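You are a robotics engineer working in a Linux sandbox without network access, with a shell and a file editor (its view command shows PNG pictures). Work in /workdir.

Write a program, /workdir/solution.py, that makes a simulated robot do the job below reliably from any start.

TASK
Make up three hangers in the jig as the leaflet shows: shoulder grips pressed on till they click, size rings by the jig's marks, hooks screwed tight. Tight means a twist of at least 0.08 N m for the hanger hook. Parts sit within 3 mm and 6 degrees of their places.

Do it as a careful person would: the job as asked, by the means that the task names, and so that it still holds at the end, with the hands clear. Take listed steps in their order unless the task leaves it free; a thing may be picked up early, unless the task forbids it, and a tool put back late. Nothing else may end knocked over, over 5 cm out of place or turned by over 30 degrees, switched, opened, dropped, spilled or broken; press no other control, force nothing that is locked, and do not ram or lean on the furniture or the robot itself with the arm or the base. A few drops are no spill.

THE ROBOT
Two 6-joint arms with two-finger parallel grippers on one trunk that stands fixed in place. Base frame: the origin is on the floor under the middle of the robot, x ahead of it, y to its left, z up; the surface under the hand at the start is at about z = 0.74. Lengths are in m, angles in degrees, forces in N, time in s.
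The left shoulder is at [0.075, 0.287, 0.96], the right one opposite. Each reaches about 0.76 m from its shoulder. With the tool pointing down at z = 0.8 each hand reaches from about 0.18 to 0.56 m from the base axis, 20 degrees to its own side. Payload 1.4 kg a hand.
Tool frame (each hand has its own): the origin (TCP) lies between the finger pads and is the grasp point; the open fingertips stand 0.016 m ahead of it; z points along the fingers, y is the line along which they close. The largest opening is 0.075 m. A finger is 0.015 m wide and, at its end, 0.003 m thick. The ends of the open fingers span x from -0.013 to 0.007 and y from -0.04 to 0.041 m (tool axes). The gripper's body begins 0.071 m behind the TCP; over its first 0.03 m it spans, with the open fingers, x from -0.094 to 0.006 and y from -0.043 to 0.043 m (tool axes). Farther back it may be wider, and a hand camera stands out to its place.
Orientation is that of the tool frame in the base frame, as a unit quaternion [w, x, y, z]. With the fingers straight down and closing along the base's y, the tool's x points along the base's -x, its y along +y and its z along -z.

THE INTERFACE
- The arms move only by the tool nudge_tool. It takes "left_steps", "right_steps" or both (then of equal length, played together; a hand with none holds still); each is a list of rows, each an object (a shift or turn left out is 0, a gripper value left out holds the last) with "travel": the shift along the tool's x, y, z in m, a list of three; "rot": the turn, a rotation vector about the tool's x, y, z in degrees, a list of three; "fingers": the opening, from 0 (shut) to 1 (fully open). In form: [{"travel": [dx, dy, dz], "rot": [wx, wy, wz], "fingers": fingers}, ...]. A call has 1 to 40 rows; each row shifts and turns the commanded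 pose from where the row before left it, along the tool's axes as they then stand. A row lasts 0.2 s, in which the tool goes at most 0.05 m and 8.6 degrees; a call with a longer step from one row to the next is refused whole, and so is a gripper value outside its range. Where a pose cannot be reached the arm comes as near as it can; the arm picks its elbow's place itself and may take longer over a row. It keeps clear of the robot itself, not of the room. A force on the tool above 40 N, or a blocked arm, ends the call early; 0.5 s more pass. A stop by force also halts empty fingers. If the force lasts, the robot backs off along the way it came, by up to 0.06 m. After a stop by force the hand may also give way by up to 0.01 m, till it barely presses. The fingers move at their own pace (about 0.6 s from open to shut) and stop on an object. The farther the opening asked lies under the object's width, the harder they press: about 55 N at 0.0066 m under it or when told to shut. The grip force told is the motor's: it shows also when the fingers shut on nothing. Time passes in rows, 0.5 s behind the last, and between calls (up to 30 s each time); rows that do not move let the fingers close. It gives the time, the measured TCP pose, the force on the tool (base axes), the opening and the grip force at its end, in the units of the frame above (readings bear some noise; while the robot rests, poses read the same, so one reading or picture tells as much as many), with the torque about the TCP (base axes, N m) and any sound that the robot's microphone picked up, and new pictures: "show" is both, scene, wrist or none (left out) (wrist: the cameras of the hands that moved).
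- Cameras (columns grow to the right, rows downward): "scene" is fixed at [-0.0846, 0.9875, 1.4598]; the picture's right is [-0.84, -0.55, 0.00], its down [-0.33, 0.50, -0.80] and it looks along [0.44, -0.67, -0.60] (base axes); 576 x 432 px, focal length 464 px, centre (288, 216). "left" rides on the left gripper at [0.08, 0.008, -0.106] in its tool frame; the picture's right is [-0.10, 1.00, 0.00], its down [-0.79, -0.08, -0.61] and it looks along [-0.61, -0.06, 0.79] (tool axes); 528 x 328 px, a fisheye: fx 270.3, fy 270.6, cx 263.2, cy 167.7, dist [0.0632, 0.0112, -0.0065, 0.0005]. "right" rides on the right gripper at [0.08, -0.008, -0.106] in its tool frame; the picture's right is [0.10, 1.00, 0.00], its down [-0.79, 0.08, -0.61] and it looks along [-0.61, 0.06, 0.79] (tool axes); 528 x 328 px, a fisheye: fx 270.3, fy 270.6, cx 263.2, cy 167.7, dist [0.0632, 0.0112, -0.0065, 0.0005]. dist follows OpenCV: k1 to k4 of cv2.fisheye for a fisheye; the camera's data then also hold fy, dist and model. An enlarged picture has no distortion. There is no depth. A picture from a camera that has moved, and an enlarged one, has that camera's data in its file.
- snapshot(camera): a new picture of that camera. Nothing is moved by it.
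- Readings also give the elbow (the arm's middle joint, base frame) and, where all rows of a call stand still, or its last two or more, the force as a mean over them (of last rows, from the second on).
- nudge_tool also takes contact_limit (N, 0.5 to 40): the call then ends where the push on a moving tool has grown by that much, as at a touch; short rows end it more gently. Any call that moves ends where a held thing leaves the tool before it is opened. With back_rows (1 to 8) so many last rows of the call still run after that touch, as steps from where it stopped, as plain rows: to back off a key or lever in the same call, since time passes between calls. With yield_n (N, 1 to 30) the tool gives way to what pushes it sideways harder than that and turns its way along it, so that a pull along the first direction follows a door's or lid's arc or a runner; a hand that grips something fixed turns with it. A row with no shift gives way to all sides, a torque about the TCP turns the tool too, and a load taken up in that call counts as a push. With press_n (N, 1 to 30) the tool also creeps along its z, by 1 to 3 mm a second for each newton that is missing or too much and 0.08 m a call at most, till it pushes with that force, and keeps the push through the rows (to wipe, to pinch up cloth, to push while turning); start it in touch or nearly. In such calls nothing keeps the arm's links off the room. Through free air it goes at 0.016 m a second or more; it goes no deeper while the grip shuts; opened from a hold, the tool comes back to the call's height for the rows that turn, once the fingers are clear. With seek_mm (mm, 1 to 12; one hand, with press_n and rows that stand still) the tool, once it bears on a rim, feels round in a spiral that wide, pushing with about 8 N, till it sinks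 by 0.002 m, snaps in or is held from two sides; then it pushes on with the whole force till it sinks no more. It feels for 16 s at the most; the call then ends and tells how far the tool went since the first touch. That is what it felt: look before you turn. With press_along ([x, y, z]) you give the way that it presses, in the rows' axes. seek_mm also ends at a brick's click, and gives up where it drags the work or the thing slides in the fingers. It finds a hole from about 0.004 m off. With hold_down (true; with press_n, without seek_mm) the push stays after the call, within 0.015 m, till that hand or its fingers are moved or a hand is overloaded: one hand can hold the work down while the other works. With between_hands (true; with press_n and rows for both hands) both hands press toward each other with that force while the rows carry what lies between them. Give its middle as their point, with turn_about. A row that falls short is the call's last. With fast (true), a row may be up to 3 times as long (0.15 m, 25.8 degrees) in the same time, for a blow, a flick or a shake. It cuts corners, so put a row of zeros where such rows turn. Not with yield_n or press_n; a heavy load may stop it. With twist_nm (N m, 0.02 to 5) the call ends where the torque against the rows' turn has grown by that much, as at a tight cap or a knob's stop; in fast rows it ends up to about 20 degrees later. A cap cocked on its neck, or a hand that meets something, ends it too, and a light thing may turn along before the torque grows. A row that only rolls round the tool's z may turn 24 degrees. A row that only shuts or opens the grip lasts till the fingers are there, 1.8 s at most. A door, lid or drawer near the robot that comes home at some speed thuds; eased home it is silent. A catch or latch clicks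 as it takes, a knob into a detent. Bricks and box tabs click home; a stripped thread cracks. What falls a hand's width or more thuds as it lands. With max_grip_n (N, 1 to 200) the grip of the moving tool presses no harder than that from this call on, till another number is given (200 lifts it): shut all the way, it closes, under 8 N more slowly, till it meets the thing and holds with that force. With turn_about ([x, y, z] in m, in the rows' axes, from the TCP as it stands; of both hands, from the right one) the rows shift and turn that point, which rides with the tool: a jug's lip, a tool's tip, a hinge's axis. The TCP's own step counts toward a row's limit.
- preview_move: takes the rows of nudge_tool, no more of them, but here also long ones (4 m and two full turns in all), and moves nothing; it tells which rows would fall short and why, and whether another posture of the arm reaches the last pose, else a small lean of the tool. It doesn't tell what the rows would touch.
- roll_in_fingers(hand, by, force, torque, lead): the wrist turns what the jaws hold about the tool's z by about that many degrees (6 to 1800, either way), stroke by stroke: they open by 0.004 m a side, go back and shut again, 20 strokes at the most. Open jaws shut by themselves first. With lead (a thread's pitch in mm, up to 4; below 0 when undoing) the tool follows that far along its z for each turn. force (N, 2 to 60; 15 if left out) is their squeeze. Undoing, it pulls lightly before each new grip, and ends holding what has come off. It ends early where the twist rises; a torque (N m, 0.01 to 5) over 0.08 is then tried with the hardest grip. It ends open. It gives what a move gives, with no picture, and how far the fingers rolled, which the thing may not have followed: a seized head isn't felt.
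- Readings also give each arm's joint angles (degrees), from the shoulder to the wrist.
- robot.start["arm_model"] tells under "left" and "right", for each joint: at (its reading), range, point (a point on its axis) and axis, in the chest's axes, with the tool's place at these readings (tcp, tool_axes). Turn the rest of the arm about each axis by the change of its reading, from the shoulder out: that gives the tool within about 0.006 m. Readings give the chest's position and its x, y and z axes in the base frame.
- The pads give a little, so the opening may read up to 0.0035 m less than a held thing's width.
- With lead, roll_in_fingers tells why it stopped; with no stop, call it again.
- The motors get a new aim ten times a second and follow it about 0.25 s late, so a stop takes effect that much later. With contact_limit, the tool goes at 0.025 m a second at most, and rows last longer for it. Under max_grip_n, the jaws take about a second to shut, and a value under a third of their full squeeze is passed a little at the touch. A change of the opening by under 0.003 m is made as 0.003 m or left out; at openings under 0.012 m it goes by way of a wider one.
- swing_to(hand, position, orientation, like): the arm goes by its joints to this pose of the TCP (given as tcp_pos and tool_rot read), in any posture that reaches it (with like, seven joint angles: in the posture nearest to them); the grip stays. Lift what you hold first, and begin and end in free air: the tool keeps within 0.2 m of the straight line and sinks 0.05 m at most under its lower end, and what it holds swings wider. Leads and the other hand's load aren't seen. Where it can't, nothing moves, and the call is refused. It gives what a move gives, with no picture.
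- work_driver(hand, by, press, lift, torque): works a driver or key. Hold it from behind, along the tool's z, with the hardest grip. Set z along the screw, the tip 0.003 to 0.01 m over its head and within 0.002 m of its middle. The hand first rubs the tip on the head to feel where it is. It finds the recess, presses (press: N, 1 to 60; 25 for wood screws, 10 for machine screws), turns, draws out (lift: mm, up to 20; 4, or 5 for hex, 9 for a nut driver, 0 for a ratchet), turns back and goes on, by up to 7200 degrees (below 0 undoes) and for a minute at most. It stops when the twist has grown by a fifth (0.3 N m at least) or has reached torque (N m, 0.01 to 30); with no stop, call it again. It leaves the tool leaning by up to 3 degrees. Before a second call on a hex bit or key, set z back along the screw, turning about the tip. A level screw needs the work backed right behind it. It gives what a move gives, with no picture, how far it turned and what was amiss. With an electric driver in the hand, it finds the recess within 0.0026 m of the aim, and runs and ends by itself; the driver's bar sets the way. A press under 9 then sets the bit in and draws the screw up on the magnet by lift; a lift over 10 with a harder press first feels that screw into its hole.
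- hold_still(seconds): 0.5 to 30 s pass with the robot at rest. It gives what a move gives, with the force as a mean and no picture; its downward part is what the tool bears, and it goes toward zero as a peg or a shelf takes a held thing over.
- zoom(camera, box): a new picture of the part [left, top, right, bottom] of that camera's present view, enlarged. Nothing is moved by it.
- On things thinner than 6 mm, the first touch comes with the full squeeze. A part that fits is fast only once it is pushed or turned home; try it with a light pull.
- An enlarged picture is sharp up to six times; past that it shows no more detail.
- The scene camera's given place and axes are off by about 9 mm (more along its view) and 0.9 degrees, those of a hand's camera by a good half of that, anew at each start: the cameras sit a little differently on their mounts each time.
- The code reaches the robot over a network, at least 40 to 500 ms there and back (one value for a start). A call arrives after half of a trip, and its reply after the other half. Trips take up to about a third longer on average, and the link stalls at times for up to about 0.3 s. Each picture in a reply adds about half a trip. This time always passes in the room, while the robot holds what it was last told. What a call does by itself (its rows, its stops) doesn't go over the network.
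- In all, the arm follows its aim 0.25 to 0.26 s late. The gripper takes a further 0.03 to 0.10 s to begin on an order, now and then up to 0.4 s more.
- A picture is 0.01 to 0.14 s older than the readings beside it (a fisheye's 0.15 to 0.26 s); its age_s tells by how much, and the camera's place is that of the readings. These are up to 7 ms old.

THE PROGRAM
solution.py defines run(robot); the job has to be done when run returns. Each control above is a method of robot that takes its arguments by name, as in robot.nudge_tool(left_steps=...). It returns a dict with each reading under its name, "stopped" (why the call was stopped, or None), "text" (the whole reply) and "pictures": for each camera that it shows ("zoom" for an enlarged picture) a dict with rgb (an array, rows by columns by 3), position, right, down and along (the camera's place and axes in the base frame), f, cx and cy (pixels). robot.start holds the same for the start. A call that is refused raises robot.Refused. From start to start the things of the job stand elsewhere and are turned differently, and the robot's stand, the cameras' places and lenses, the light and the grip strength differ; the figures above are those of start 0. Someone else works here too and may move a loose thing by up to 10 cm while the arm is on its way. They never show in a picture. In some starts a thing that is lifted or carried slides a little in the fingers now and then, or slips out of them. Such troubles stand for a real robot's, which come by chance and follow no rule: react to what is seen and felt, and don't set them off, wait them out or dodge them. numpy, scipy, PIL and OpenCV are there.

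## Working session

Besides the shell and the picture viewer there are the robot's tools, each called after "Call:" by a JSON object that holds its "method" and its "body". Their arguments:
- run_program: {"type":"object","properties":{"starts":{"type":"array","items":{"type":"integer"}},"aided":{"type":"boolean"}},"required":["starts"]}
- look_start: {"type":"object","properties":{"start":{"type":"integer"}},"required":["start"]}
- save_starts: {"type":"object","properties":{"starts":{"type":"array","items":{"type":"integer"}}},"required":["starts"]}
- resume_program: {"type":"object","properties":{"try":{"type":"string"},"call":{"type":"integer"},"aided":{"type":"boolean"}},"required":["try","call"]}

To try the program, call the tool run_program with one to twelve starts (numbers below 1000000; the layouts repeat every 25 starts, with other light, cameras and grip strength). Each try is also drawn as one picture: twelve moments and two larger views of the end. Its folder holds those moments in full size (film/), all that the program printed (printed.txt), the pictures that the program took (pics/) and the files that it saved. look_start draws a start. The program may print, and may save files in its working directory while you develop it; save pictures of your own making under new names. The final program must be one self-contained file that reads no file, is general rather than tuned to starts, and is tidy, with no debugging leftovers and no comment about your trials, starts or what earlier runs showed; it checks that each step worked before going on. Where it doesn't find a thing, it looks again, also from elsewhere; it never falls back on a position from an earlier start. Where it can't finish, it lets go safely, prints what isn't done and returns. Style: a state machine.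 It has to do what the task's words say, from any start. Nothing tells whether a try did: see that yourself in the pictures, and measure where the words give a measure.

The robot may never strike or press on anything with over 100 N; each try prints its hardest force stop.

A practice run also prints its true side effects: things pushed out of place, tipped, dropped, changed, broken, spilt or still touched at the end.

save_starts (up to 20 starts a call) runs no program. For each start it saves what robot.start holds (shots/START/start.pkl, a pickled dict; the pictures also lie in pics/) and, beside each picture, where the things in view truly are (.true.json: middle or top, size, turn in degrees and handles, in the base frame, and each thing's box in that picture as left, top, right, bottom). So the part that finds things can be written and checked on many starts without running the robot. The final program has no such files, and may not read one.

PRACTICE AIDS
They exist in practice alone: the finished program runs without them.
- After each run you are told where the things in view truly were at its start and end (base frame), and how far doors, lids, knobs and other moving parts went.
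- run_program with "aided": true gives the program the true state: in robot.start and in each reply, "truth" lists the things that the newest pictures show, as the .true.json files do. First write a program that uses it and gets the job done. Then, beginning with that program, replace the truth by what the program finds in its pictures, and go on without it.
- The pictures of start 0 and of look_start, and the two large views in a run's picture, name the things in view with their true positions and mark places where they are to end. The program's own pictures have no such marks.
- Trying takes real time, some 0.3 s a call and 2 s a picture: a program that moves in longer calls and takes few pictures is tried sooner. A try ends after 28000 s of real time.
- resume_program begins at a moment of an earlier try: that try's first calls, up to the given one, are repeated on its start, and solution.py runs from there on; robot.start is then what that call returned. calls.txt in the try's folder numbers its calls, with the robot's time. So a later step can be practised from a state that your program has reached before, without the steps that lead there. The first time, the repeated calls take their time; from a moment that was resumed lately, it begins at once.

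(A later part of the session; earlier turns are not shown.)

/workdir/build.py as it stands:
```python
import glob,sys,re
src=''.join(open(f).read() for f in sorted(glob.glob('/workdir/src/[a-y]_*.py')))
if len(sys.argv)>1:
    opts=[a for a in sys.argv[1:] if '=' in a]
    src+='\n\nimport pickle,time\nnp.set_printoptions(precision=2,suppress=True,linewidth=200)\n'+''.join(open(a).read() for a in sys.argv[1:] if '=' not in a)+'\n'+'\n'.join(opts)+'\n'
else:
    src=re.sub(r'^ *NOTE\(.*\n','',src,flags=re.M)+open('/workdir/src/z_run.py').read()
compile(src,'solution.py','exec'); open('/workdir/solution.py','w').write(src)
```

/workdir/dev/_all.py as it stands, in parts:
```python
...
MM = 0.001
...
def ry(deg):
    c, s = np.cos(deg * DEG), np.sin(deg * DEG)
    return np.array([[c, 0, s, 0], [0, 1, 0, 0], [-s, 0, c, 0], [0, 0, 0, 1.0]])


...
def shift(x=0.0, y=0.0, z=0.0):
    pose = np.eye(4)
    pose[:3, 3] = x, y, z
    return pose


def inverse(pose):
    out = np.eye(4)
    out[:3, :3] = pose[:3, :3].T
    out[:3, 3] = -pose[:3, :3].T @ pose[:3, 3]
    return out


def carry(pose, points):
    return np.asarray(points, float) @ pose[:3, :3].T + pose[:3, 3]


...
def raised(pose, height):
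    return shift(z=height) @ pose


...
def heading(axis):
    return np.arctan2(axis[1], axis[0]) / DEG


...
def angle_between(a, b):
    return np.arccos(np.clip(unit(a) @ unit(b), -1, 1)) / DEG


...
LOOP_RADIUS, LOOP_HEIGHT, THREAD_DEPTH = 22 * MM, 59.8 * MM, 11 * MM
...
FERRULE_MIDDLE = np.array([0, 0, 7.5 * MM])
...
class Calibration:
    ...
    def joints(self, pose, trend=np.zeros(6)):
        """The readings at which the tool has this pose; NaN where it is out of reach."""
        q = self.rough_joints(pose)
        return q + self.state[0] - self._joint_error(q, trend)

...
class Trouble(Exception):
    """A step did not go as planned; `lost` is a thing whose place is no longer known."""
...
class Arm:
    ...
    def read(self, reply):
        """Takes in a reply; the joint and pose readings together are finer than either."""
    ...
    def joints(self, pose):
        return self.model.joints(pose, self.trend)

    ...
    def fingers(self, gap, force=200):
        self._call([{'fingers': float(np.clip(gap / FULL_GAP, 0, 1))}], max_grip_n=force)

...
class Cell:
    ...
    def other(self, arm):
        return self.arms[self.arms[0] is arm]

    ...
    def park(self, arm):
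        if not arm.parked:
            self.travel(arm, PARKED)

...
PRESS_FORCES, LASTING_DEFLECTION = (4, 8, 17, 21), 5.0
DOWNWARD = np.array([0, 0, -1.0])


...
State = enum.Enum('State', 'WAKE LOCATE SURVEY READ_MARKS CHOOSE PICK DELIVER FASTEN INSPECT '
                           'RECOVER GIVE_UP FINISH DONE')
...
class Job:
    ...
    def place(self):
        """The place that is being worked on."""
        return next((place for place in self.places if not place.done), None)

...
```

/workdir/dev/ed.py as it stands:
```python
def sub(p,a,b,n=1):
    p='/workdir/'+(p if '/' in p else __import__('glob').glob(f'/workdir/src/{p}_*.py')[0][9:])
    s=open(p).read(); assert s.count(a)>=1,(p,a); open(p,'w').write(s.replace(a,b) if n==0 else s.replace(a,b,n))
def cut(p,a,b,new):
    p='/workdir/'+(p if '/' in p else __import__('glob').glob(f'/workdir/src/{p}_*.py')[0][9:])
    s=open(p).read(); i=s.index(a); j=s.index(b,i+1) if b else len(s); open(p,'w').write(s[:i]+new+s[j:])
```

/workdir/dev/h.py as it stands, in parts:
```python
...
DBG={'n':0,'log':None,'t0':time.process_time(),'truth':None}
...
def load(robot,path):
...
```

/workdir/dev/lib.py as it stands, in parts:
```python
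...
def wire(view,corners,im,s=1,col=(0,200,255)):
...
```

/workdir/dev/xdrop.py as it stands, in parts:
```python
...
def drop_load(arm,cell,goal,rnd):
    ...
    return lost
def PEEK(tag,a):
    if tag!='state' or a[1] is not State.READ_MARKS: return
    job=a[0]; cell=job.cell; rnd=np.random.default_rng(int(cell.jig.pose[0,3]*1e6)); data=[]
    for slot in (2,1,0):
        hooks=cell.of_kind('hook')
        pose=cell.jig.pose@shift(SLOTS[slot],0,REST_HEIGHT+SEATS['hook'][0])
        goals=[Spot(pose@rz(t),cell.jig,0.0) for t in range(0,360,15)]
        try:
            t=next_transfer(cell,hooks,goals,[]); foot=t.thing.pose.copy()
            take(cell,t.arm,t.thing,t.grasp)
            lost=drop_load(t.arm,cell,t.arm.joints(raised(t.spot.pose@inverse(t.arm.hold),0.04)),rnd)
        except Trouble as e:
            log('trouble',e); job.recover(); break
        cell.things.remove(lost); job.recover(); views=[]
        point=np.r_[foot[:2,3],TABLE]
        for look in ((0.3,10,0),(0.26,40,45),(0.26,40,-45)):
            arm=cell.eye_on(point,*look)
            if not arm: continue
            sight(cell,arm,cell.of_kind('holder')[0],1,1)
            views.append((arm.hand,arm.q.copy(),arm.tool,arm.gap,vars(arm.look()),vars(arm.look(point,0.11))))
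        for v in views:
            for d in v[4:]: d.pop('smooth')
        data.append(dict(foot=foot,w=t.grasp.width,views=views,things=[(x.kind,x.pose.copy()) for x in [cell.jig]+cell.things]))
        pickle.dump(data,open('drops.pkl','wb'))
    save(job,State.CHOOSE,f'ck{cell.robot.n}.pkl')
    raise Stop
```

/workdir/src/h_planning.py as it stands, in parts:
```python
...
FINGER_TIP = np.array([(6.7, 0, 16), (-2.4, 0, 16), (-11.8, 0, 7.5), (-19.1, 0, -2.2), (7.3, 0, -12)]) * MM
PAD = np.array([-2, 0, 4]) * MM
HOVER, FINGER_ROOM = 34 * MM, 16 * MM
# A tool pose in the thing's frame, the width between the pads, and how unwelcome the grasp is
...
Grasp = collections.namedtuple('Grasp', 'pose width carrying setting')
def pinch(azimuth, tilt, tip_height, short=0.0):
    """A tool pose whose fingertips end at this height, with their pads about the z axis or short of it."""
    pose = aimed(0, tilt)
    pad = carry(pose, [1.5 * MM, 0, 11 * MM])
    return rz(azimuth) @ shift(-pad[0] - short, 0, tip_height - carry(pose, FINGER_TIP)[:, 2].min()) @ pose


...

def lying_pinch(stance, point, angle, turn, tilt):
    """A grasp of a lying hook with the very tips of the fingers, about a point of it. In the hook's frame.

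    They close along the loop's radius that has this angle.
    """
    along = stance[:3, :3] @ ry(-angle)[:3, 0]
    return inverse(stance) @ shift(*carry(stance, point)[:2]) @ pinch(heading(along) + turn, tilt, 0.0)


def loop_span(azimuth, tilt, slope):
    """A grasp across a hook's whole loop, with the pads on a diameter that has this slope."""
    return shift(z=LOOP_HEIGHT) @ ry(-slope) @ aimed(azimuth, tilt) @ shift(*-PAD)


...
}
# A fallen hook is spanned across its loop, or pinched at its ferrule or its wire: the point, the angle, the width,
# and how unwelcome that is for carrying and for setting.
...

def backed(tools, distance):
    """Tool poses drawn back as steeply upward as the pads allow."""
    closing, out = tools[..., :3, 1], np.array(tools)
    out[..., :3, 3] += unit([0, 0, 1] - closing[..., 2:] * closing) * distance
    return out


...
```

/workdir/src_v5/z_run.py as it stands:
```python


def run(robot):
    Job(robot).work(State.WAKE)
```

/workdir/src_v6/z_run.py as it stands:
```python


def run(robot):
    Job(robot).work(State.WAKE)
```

```bash
cd /workdir; cat src/e_arm.py; cat dev/t149.py
```

```text
# ---------------------------------------------------------------- driving an arm

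FRICTION, LOAD_FRICTION = np.array([0.22, 0.38, 0.75, 0.55, 0.63, 0.6]), np.array([0, 0.085, 0, 0.2, 0, 0])
NUDGE_SCATTER = np.array([0.06, 0.08, 0.1, 0.06, 0.05, 0.05])
STIFFNESS = np.array([80, 80, 80, 10, 10, 10]) * DEG
FULL_GAP = 0.075
SHOULDER = np.eye(6)[1]
PARKED = np.array([-35, -25, 95, 60, 90, 0.0])


class Trouble(Exception):
    """A step did not go as planned; `lost` is a thing whose place is no longer known."""

    def __init__(self, text, lost=None):
        super().__init__(text)
        self.lost = lost


class Unseen(Trouble):
    """The cameras do not show a thing where it should be."""


class SlidOff(Trouble):
    """The fingers have slid off what they held."""


def best_nudge(slope, miss):
    """The joint changes that best undo a miss, given that each joint that moves lands a little off."""
    choices = []
    for used in itertools.product((0.0, 1.0), repeat=6):
        part = slope * used
        change = np.linalg.solve(part.T @ part + 0.05 * np.eye(6), part.T @ miss)
        choices.append((((miss - part @ change) ** 2).sum() + ((part * NUDGE_SCATTER) ** 2).sum(), change))
    return min(choices[1:], key=lambda choice: choice[0])[1]


class Arm:
    """One arm: its readings, its calibration, and moves planned in joint space."""

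    def __init__(self, robot, hand):
        self.robot, self.hand = robot, hand
        self.model, self.camera = Calibration(hand), camera_mount(hand)
        self.q, self.trend = np.delete(robot.start[hand + '_joint angles'], 2), np.zeros(6)
        self.aim, self.synced, self.stickiness = self.q, False, np.zeros((2, 6))
        self.lens, self.tone = View(robot.start['pictures'][hand]), np.zeros(3)
        self.load, self.hold, self.held_gap, self.heard = None, None, 0.0, ''
        self.read(robot.start)

    def read(self, reply):
        """Takes in a reply; the joint and pose readings together are finer than either."""
        q = np.delete(reply[self.hand + '_joint angles'], 2)
        miss = reply[self.hand + '_tcp_pos'] - forward(q, self.hand)[:3, 3]
        slope = jacobian(q, self.hand)[:3]
        q = q + slope.T @ np.linalg.solve(slope @ slope.T + np.eye(3) * (2.5 * MM) ** 2, miss)
        change = q - self.q
        self.trend = np.clip(self.trend + change / 0.15, -1, 1)
        self.model.fade(abs(change).max())
        self.q, self.gap = q, reply[self.hand + '_finger_gap']
        self.heard += str(reply.get('heard') or '')
        if reply.get('stopped'):
            self.aim, self.synced = self.q, False
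        if self.load is not None:
            self.load.pose = self.tool @ self.hold
            if self.gap < self.held_gap / 2:
                lost, self.load = self.load, None
                raise Trouble(f'the {lost.kind} slipped out of the fingers', lost)

    @property
    def tool(self):
        return self.model.tool(self.q, self.trend)

    @property
    def parked(self):
        return abs(self.q - PARKED).max() < 5

    def joints(self, pose):
        return self.model.joints(pose, self.trend)

    def friction(self, q):
        """How far each joint trails its command in this posture."""
        return FRICTION + LOAD_FRICTION * abs(gravity_torques(q, self.hand))

    def rest(self):
        self.read(self.robot.hold_still(seconds=0.5))

    def sync(self, lift=0.0):
        """Makes the commanded pose known again by naming it outright, with the shoulder lifted by some degrees."""
        pose = forward(self.q - SHOULDER * lift, self.hand)
        x, y, z, w = Rotation.from_matrix(pose[:3, :3]).as_quat()
        with contextlib.suppress(self.robot.Refused):
            self.read(self.robot.swing_to(hand=self.hand, position=pose[:3, 3].tolist(), orientation=[w, x, y, z],
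                                          like=np.insert(self.q, 2, 0).tolist()))
            self.aim, self.synced = joints_for(pose, self.hand), True

    def _call(self, rows, **options):
        reply = self.robot.nudge_tool(**{self.hand + '_steps': rows}, **options)
        NOTE('call', self, reply)
        self.read(reply)
        if reply['stopped']:
            kind = SlidOff if 'left the tool' in reply['stopped'] else Trouble
            raise kind(f'the {self.hand} arm was stopped: {reply["stopped"]}')

    def drive(self, aims, pace=1.0, dwell=0):
        """Commands these joint angles in turn. Pace 1 is full speed; `dwell` adds rows at rest."""
        if not np.isfinite(aims).all():
            raise Trouble(f'the {self.hand} arm cannot reach that far')
        rows, pose = [], forward(self.aim, self.hand)
        for aim in aims:
            speeds = np.array([jacobian(q, self.hand) @ (aim - self.aim) for q in np.linspace(self.aim, aim, 7)])
            size = max((np.linalg.norm(speeds.reshape(-1, 2, 3), axis=2) / [0.04, 7 * DEG]).max(),
                       abs(aim - self.aim).max() / 6)
            for q in np.linspace(self.aim, aim, int(size / pace) + 2)[1:]:
                last, pose = pose, forward(q, self.hand)
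                step = step_between(last, pose)
                rows.append({'travel': step[:3].tolist(), 'rot': (step[3:] / DEG).tolist()})
            self.aim = np.array(aim, float)
        rows += [{}] * dwell
        for first in range(0, len(rows), 40):
            self._call(rows[first:first + 40])

    def move(self, path, pace=1.0, slack=5.0):
        """Takes the joints along a path, each aimed ahead by what friction will hold it back."""
        aims = [q + self.friction(q) * np.clip((q - last) / 0.15, -1, 1) for last, q in zip([self.q, *path], path)]
        self.drive(aims, pace)
        if abs(self.q - path[-1]).max() > slack:
            self.aim, self.synced = self.q, False
            raise Trouble(f'the {self.hand} arm did not arrive')

    def glide(self, goal, pace=0.4):
        """Takes the tool to a pose in a straight line."""
        start = self.tool
        step = step_between(start, goal)
        count = int(max(np.linalg.norm(step[:3]) / (8 * MM), np.linalg.norm(step[3:]) / (4 * DEG))) + 1
        self.move([self.joints(start @ from_step(step * (k + 1) / count)) for k in range(count)], pace)

    def relax(self):
        """Commands the present posture, so that no joint creeps on."""
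        self.drive([self.q])

    def nudge(self, change):
        """Pushes joints just past their friction and lets go again; learns how hard to push."""
        start, way, joints = self.q, np.sign(change), np.arange(6)
        side, friction = (way > 0).astype(int), self.friction(start)
        self.drive([start + change + way * (friction + self.stickiness[side, joints])] * 3 + [start + change])
        NOTE('nudge', self, start, change)
        short = np.clip(way * (start + change - self.q), -0.4, 0.4)
        stuck = abs(self.q - start) < 0.4 * abs(change)
        self.stickiness[side, joints] += 0.3 * short + 0.06 * stuck
        self.stickiness = np.clip(self.stickiness, -friction, 1.0)

    def _miss(self, q, goal, point):
        """The shift of a point that rides with the tool, and the turn, from a posture to a goal; in the room's axes."""
        tool = self.model.tool(q, self.trend)
        return np.r_[carry(goal, point) - carry(tool, point), tool[:3, :3] @ step_between(tool, goal)[3:]]

    def _slope(self, q, point):
        return jacobian(q, self.hand, carry(forward(q, self.hand), point))

    def settle(self, goal, tolerance, point=np.zeros(3), tries=8):
        """Nudges single joints till the tool has the goal pose, within a tolerance (mm, degrees) at the point."""
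        scale = MM_DEG * tolerance
        for _ in range(tries):
            miss = self._miss(self.q, goal, point) / scale
            if abs(miss).max() <= 1:
                break
            self.nudge(best_nudge(self._slope(self.q, point) / scale[:, None], miss))

    def landing(self, point, height):
        """The readings at which the shoulder alone brings a point that rides with the tool to this height."""
        q = self.q
        for _ in range(3):
            q = q + SHOULDER * (height - carry(self.model.tool(q, self.trend), point)[2]) / self._slope(q, point)[2, 1]
        return q

    def landing_miss(self, goal, point):
        return self._miss(self.landing(point, carry(goal, point)[2]), goal, point) / MM_DEG

    def line_up(self, goal, tolerance, point, hover=10.5 * MM, tries=14):
        """Hovers over the goal pose, so that the shoulder alone would lower the tool onto it."""
        floor = carry(goal, point)[2]
        for attempt in range(tries):
            miss, q = self.landing_miss(goal, point) / tolerance, self.landing(point, floor)
            slope, change = self._slope(q, point), np.zeros(6)
            if abs(miss).max() > 1:
                level = slope - np.outer(slope[:, 1], slope[2] / slope[2, 1])
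                change = best_nudge(level / (MM_DEG * tolerance)[:, None], miss) * (1 - SHOULDER)
            height = carry(self.tool, point)[2] + slope[2] @ change - floor
            if abs(height - hover) > 5.5 * MM:
                change = change + SHOULDER * (hover - height) / slope[2, 1]
            if not change.any():
                break
            self.nudge(change)
        NOTE('lined', attempt, self.landing_miss(goal, point))

    def lower(self, point, height):
        """Brings a point that rides with the tool to this height by the shoulder alone."""
        q = self.landing(point, height)
        self.drive([q + SHOULDER * self.friction(q) * np.sign(q - self.q)], 0.06, dwell=2)
        self.relax()

    def deflection(self, q, force, point):
        """How far beyond a posture the command must lie for a blocked point of the tool to push with a force."""
        spring = self._slope(q, point)[:3].T @ force / DEG / STIFFNESS
        return spring + np.clip(spring, -self.friction(q), self.friction(q))

    def fingers(self, gap, force=200):
        self._call([{'fingers': float(np.clip(gap / FULL_GAP, 0, 1))}], max_grip_n=force)

    def _picture(self, point, radius):
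        if point is None:
            return self.robot.snapshot(camera=self.hand)['pictures'][self.hand]
        local = carry(inverse(self.tool @ self.camera), point)
        half = np.clip(self.lens.focal[0] * np.arctan2(radius, np.linalg.norm(local)), 40, 163)
        middle = np.clip(self.lens.pixels(local), half, np.array(self.lens.rgb.shape[1::-1]) - half)
        box = np.r_[middle - half, middle + half].round().astype(int).tolist()
        return self.robot.zoom(camera=self.hand, box=box)['pictures']['zoom']

    def look(self, point=None, radius=0.0):
        """A picture from the hand's camera at rest: whole, or enlarged about a ball in the room."""
        for _ in range(3):
            view = View(self._picture(point, radius), self.tone)
            crept = step_between(view.pose, forward(self.q, self.hand) @ camera_mount(self.hand))[3:]
            if np.linalg.norm(crept) < 0.22 * DEG:
                break
            NOTE('crept', np.linalg.norm(crept) / DEG)
            self.rest()
        view.pose = self.tool @ self.camera
        return view

    def find_camera(self, view):
        """Finds the camera's true place on the hand from where it sees the fingers."""
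        view.pose, outline = camera_mount(self.hand), finger_outline(self.gap)
        fits = []
        for depth in (-10 * MM, 0, 10 * MM):
            guess = shift(*view.pose[:3, 2] * depth)
            for middle, offset in best_shifts(view, outline, guess, (), 45, 2):
                start = shift(*(view.rays(middle + offset) - view.rays(middle)) * (0.13 + depth)) @ guess
                fits.append(Fit(outline, [view], np.eye(4), [8 * MM] * 3 + [0.5 * DEG] * 3, (), (6, 4, 2), start))
        best = max(fits, key=lambda fit: fit.support)
        if best.support > 0.7:
            self.camera = inverse(best.pose) @ view.pose
        return best.support > 0.7

    def screen(self):
        """The hand as something that hides part of its own picture."""
        return hand_shape(round(self.gap / MM), False), self.tool

    def body(self):
        """The arm and its hand as placed shapes; none while it is parked out of the way."""
        if self.parked:
            return []
        links = self.model.links(self.q)
        return [(hand_shape(round(self.gap / MM)), links[-1])] + [(shape, links[k]) for k, shape in LIMBS.items()]
from t148 import *
res=dict(pickle.load(open('fallen.pkl','rb')))
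def plan(name):
    s,k=int(name[:2]),int(name[3]); old=res.get(f'{s}.{k-1}',[]); out=[]
    new=[p for p in res[name] if all(np.linalg.norm(p[:3,3]-o[:3,3])>.008 for o in old)][:1]
    L=[l for l in open(rundir(45,s)+'/log.txt') if re.match(r'PICK.*hook of the '+('far','middle','near')[k],l)]
    for p in new:
        job=ck(45,s,int(L[0].split()[2])); cell=job.cell
        hook=min([h for h in cell.of_kind('hook') if all(x.thing is not h for x in job.places)],key=lambda h:np.linalg.norm((h.pose-cell.jig.pose@p)[:3,3]))
        hook.pose=cell.jig.pose@p; line=f'{name} {hook.middle[:2].round(3)} p{angle_between(p[:3,2],[0,0,1]):.0f} h{heading(hook.pose[:3,2]):.0f}:'; t0=time.process_time()
        for _ in range(4):
            try: t=next_transfer(cell,[hook],job.spots(job.place),[])
            except Trouble: line+=' NO ROUTE'; break
            line+=' ['+desc(t)+']'; hook.pose=t.spot.pose
            if t.final: break
        out.append(line+f' {time.process_time()-t0:.0f}s')
    return '\n'.join(out) or name+' none'
if __name__=='__main__':
    with Pool(2) as P: print('\n'.join(P.map(plan,list(res),1)))
```

```bash
cd /workdir/dev; cat > e150.py <<'EOF'
from ed import *
cut('h','def lying_pinch(','def loop_span(','''def lying_grasp(stance, turn, tilt, point, angle, width, carrying):
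    """A grasp of a lying hook with the very tips of the fingers, about a point of it.

    They close along the loop's radius that has this angle. Only a span across the loop serves to set the hook on.
    """
    along = stance[:3, :3] @ ry(-angle)[:3, 0]
    pose = inverse(stance) @ shift(*carry(stance, point)[:2]) @ pinch(heading(along) + turn, tilt, 0.0)
    setting = (angle_between(pose[:3, 2], DOWNWARD) / 60) ** 2 if width > LOOP_RADIUS else np.inf
    return Grasp(pose, width, carrying, setting)


''')
cut('h','# A fallen hook is spanned','def backed(','''# A fallen hook is spanned across its loop, or pinched at its ferrule or its wire.
LYING_HOLDS = ([([0, 0, LOOP_HEIGHT], angle, 47.5 * MM, 0.5) for angle in (0, 20, 40)] +
               [(FERRULE_MIDDLE, 0, 13.5 * MM, 0.2)] +
               [(ry(-angle)[:3, 0] * LOOP_RADIUS + [0, 0, LOOP_HEIGHT], angle, 3.5 * MM, 1.5)
                for angle in range(60, 181, 30)])
LYING_GRASPS = [lying_grasp(stance, turn, tilt, *hold) for hold in LYING_HOLDS
                for stance in HOOK_LYING for turn in (-90, 90) for tilt in (-33, -25, -10, 10, 28, 40, 49)]


''')
sub('i',"DOWNWARD = np.array([0, 0, -1.0])\n","")
sub('h',"PAD = np.array([-2, 0, 4]) * MM\n","PAD, DOWNWARD = np.array([-2, 0, 4]) * MM, np.array([0, 0, -1.0])\n")
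EOF
python3 e150.py; sed -n 36,52p ../src/h_planning.py; sed -n 82,96p ../src/h_planning.py; time python3 t149.py
```

```text
    """A grasp of a small part about its middle that serves when it has tumbled over."""
    return shift(*shape.middle) @ aimed(azimuth, tilt) @ shift(-1.5 * MM, 0, -13 * MM)


def lying_grasp(stance, turn, tilt, point, angle, width, carrying):
    """A grasp of a lying hook with the very tips of the fingers, about a point of it.

    They close along the loop's radius that has this angle. Only a span across the loop serves to set the hook on.
    """
    along = stance[:3, :3] @ ry(-angle)[:3, 0]
    pose = inverse(stance) @ shift(*carry(stance, point)[:2]) @ pinch(heading(along) + turn, tilt, 0.0)
    setting = (angle_between(pose[:3, 2], DOWNWARD) / 60) ** 2 if width > LOOP_RADIUS else np.inf
    return Grasp(pose, width, carrying, setting)


def loop_span(azimuth, tilt, slope):
    """A grasp across a hook's whole loop, with the pads on a diameter that has this slope."""
             for azimuth in (0, 180) for tilt in range(-10, 61, 10)],
}
# A fallen hook is spanned across its loop, or pinched at its ferrule or its wire.
LYING_HOLDS = ([([0, 0, LOOP_HEIGHT], angle, 47.5 * MM, 0.5) for angle in (0, 20, 40)] +
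               [(FERRULE_MIDDLE, 0, 13.5 * MM, 0.2)] +
               [(ry(-angle)[:3, 0] * LOOP_RADIUS + [0, 0, LOOP_HEIGHT], angle, 3.5 * MM, 1.5)
                for angle in range(60, 181, 30)])
LYING_GRASPS = [lying_grasp(stance, turn, tilt, *hold) for hold in LYING_HOLDS
                for stance in HOOK_LYING for turn in (-90, 90) for tilt in (-33, -25, -10, 10, 28, 40, 49)]


def backed(tools, distance):
    """Tool poses drawn back as steeply upward as the pads allow."""
    closing, out = tools[..., :3, 1], np.array(tools)
    out[..., :3, 3] += unit([0, 0, 1] - closing[..., 2:] * closing) * distance
75.0 [ 0.54 -0.17] p92 h60: [r w48 42>40 flat] [l w48 49>49 FINAL] 3s
75.1 [ 0.46 -0.17] p92 h71: [r w48 12>10 flat] [l w48 49>45 FINAL] 3s
75.2 [ 0.55 -0.15] p101 h80: [r w14 33>40 flat] [l w48 49>45 FINAL] 3s
76.0 [ 0.62 -0.26] p102 h77: [r w48 42>49 flat] [l w48 33>61 FINAL] 3s
76.1 [ 0.51 -0.24] p86 h91: [l w48 49>49 FINAL] 2s
76.2 [ 0.68 -0.22] p88 h68: [r w48 49>49 flat] [l w48 49>49 FINAL] 3s
78.0 [ 0.45 -0.23] p106 h134: [l w48 49>57 FINAL] 2s
78.1 [ 0.37 -0.25] p91 h135: [l w48 46>49 FINAL] 0s
78.2 [ 0.55 -0.09] p90 h102: [r w48 32>28 flat] [l w48 49>45 FINAL] 3s
80.0 [ 0.55 -0.12] p81 h89: [r w14 23>10 flat] [l w48 49>49 FINAL] 5s
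80.1 [ 0.65 -0.14] p0 h0: [r w48 61>61 FINAL] 0s
80.2 [ 0.71 -0.09] p93 h69: NO ROUTE 2s
82.0 [0.46 0.05] p0 h0: [l w48 20>20 FINAL] 0s
82.1 [0.41 0.04] p90 h-173: [l w14 36>40 flat] [l w48 49>45 FINAL] 3s
82.2 [0.53 0.05] p91 h161: [l w48 47>45 FINAL] 0s
83.0 [ 0.52 -0.04] p0 h0: [l w48 40>40 FINAL] 0s
83.1 none
83.2 [0.54 0.06] p100 h-107: [l w4 29>40 flat] [l w48 49>45 FINAL] 3s
84.0 [ 0.38 -0.27] p0 h0: [l w48 44>44 FINAL] 0s
84.1 [ 0.67 -0.16] p92 h68: [r w14 51>49 flat] [l w48 49>49 FINAL] 3s
84.2 [ 0.61 -0.18] p92 h64: [r w48 29>28 flat] [l w48 49>49 FINAL] 3s
85.0 [ 0.5  -0.19] p106 h173: [l w4 49>40 flat] [l w48 49>49 FINAL] 3s
85.1 [ 0.51 -0.17] p106 h90: [r w14 13>25 flat] [l w48 49>49 FINAL] 3s
85.2 [ 0.61 -0.07] p82 h93: [r w4 48>93 up] [l w48 22>22 FINAL] 2s
86.0 [ 0.56 -0.14] p94 h121: [r w48 49>58 up] [l w48 41>41 FINAL] 2s
86.1 [ 0.55 -0.13] p94 h97: [r w48 31>28 flat] [l w48 49>49 FINAL] 3s
86.2 [ 0.55 -0.14] p101 h116: [r w48 45>64 FINAL] 2s
87.0 [0.46 0.03] p0 h0: [l w48 30>30 FINAL] 0s
87.1 [0.51 0.05] p0 h0: [l w48 30>30 FINAL] 0s
87.2 [0.57 0.03] p0 h0: [l w48 40>40 FINAL] 0s
95.0 [ 0.5 -0.2] p103 h154: [r w4 36>72 up] [l w48 41>41 FINAL] 3s
95.1 [ 0.54 -0.15] p92 h72: [r w14 30>28 flat] [l w48 49>45 FINAL] 3s
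95.2 [ 0.64 -0.12] p92 h66: [r w48 50>49 flat] [l w48 49>45 FINAL] 3s
real	0m36.134s
user	1m6.620s
sys	0m1.159s
```

```bash
cd /workdir; python3 - <<'EOF'
s=open('dev/xdrop.py').read()
head=s[:s.index('def PEEK')]
open('dev/xdrop2.py','w').write(head+'''
# skips grips, rings and screwing; lets each hook go once on its way
screw_tight=lambda *a: None
_hover=hover_at
def hover_at(cell,arm,pose):
    job=DBG['job']; key='dropped%d'%job.place.slot
    if arm.load.kind=='hook' and key not in DBG and job.place.slot in DROP_SLOTS:
        DBG[key]=1; cell.park(cell.other(arm))
        rnd=np.random.default_rng(int(cell.jig.pose[0,3]*1e6)+job.place.slot+DROP_SEED)
        lost=drop_load(arm,cell,arm.joints(raised(pose@inverse(arm.hold),0.0175)),rnd)
        arm.fingers(0)
        raise Trouble('the hook slipped out of the fingers',lost)
    return _hover(cell,arm,pose)
DROP_SLOTS=(0,1,2); DROP_SEED=0
def PEEK(tag,a):
    if tag!='state': return
    job,state=a
    for p in job.places:
        if p.kind in('grip','ring'): p.done=True
    if state is State.INSPECT: raise Stop
''')
EOF
python3 build.py dev/h.py dev/xdrop2.py
```

```text
(no output)
```

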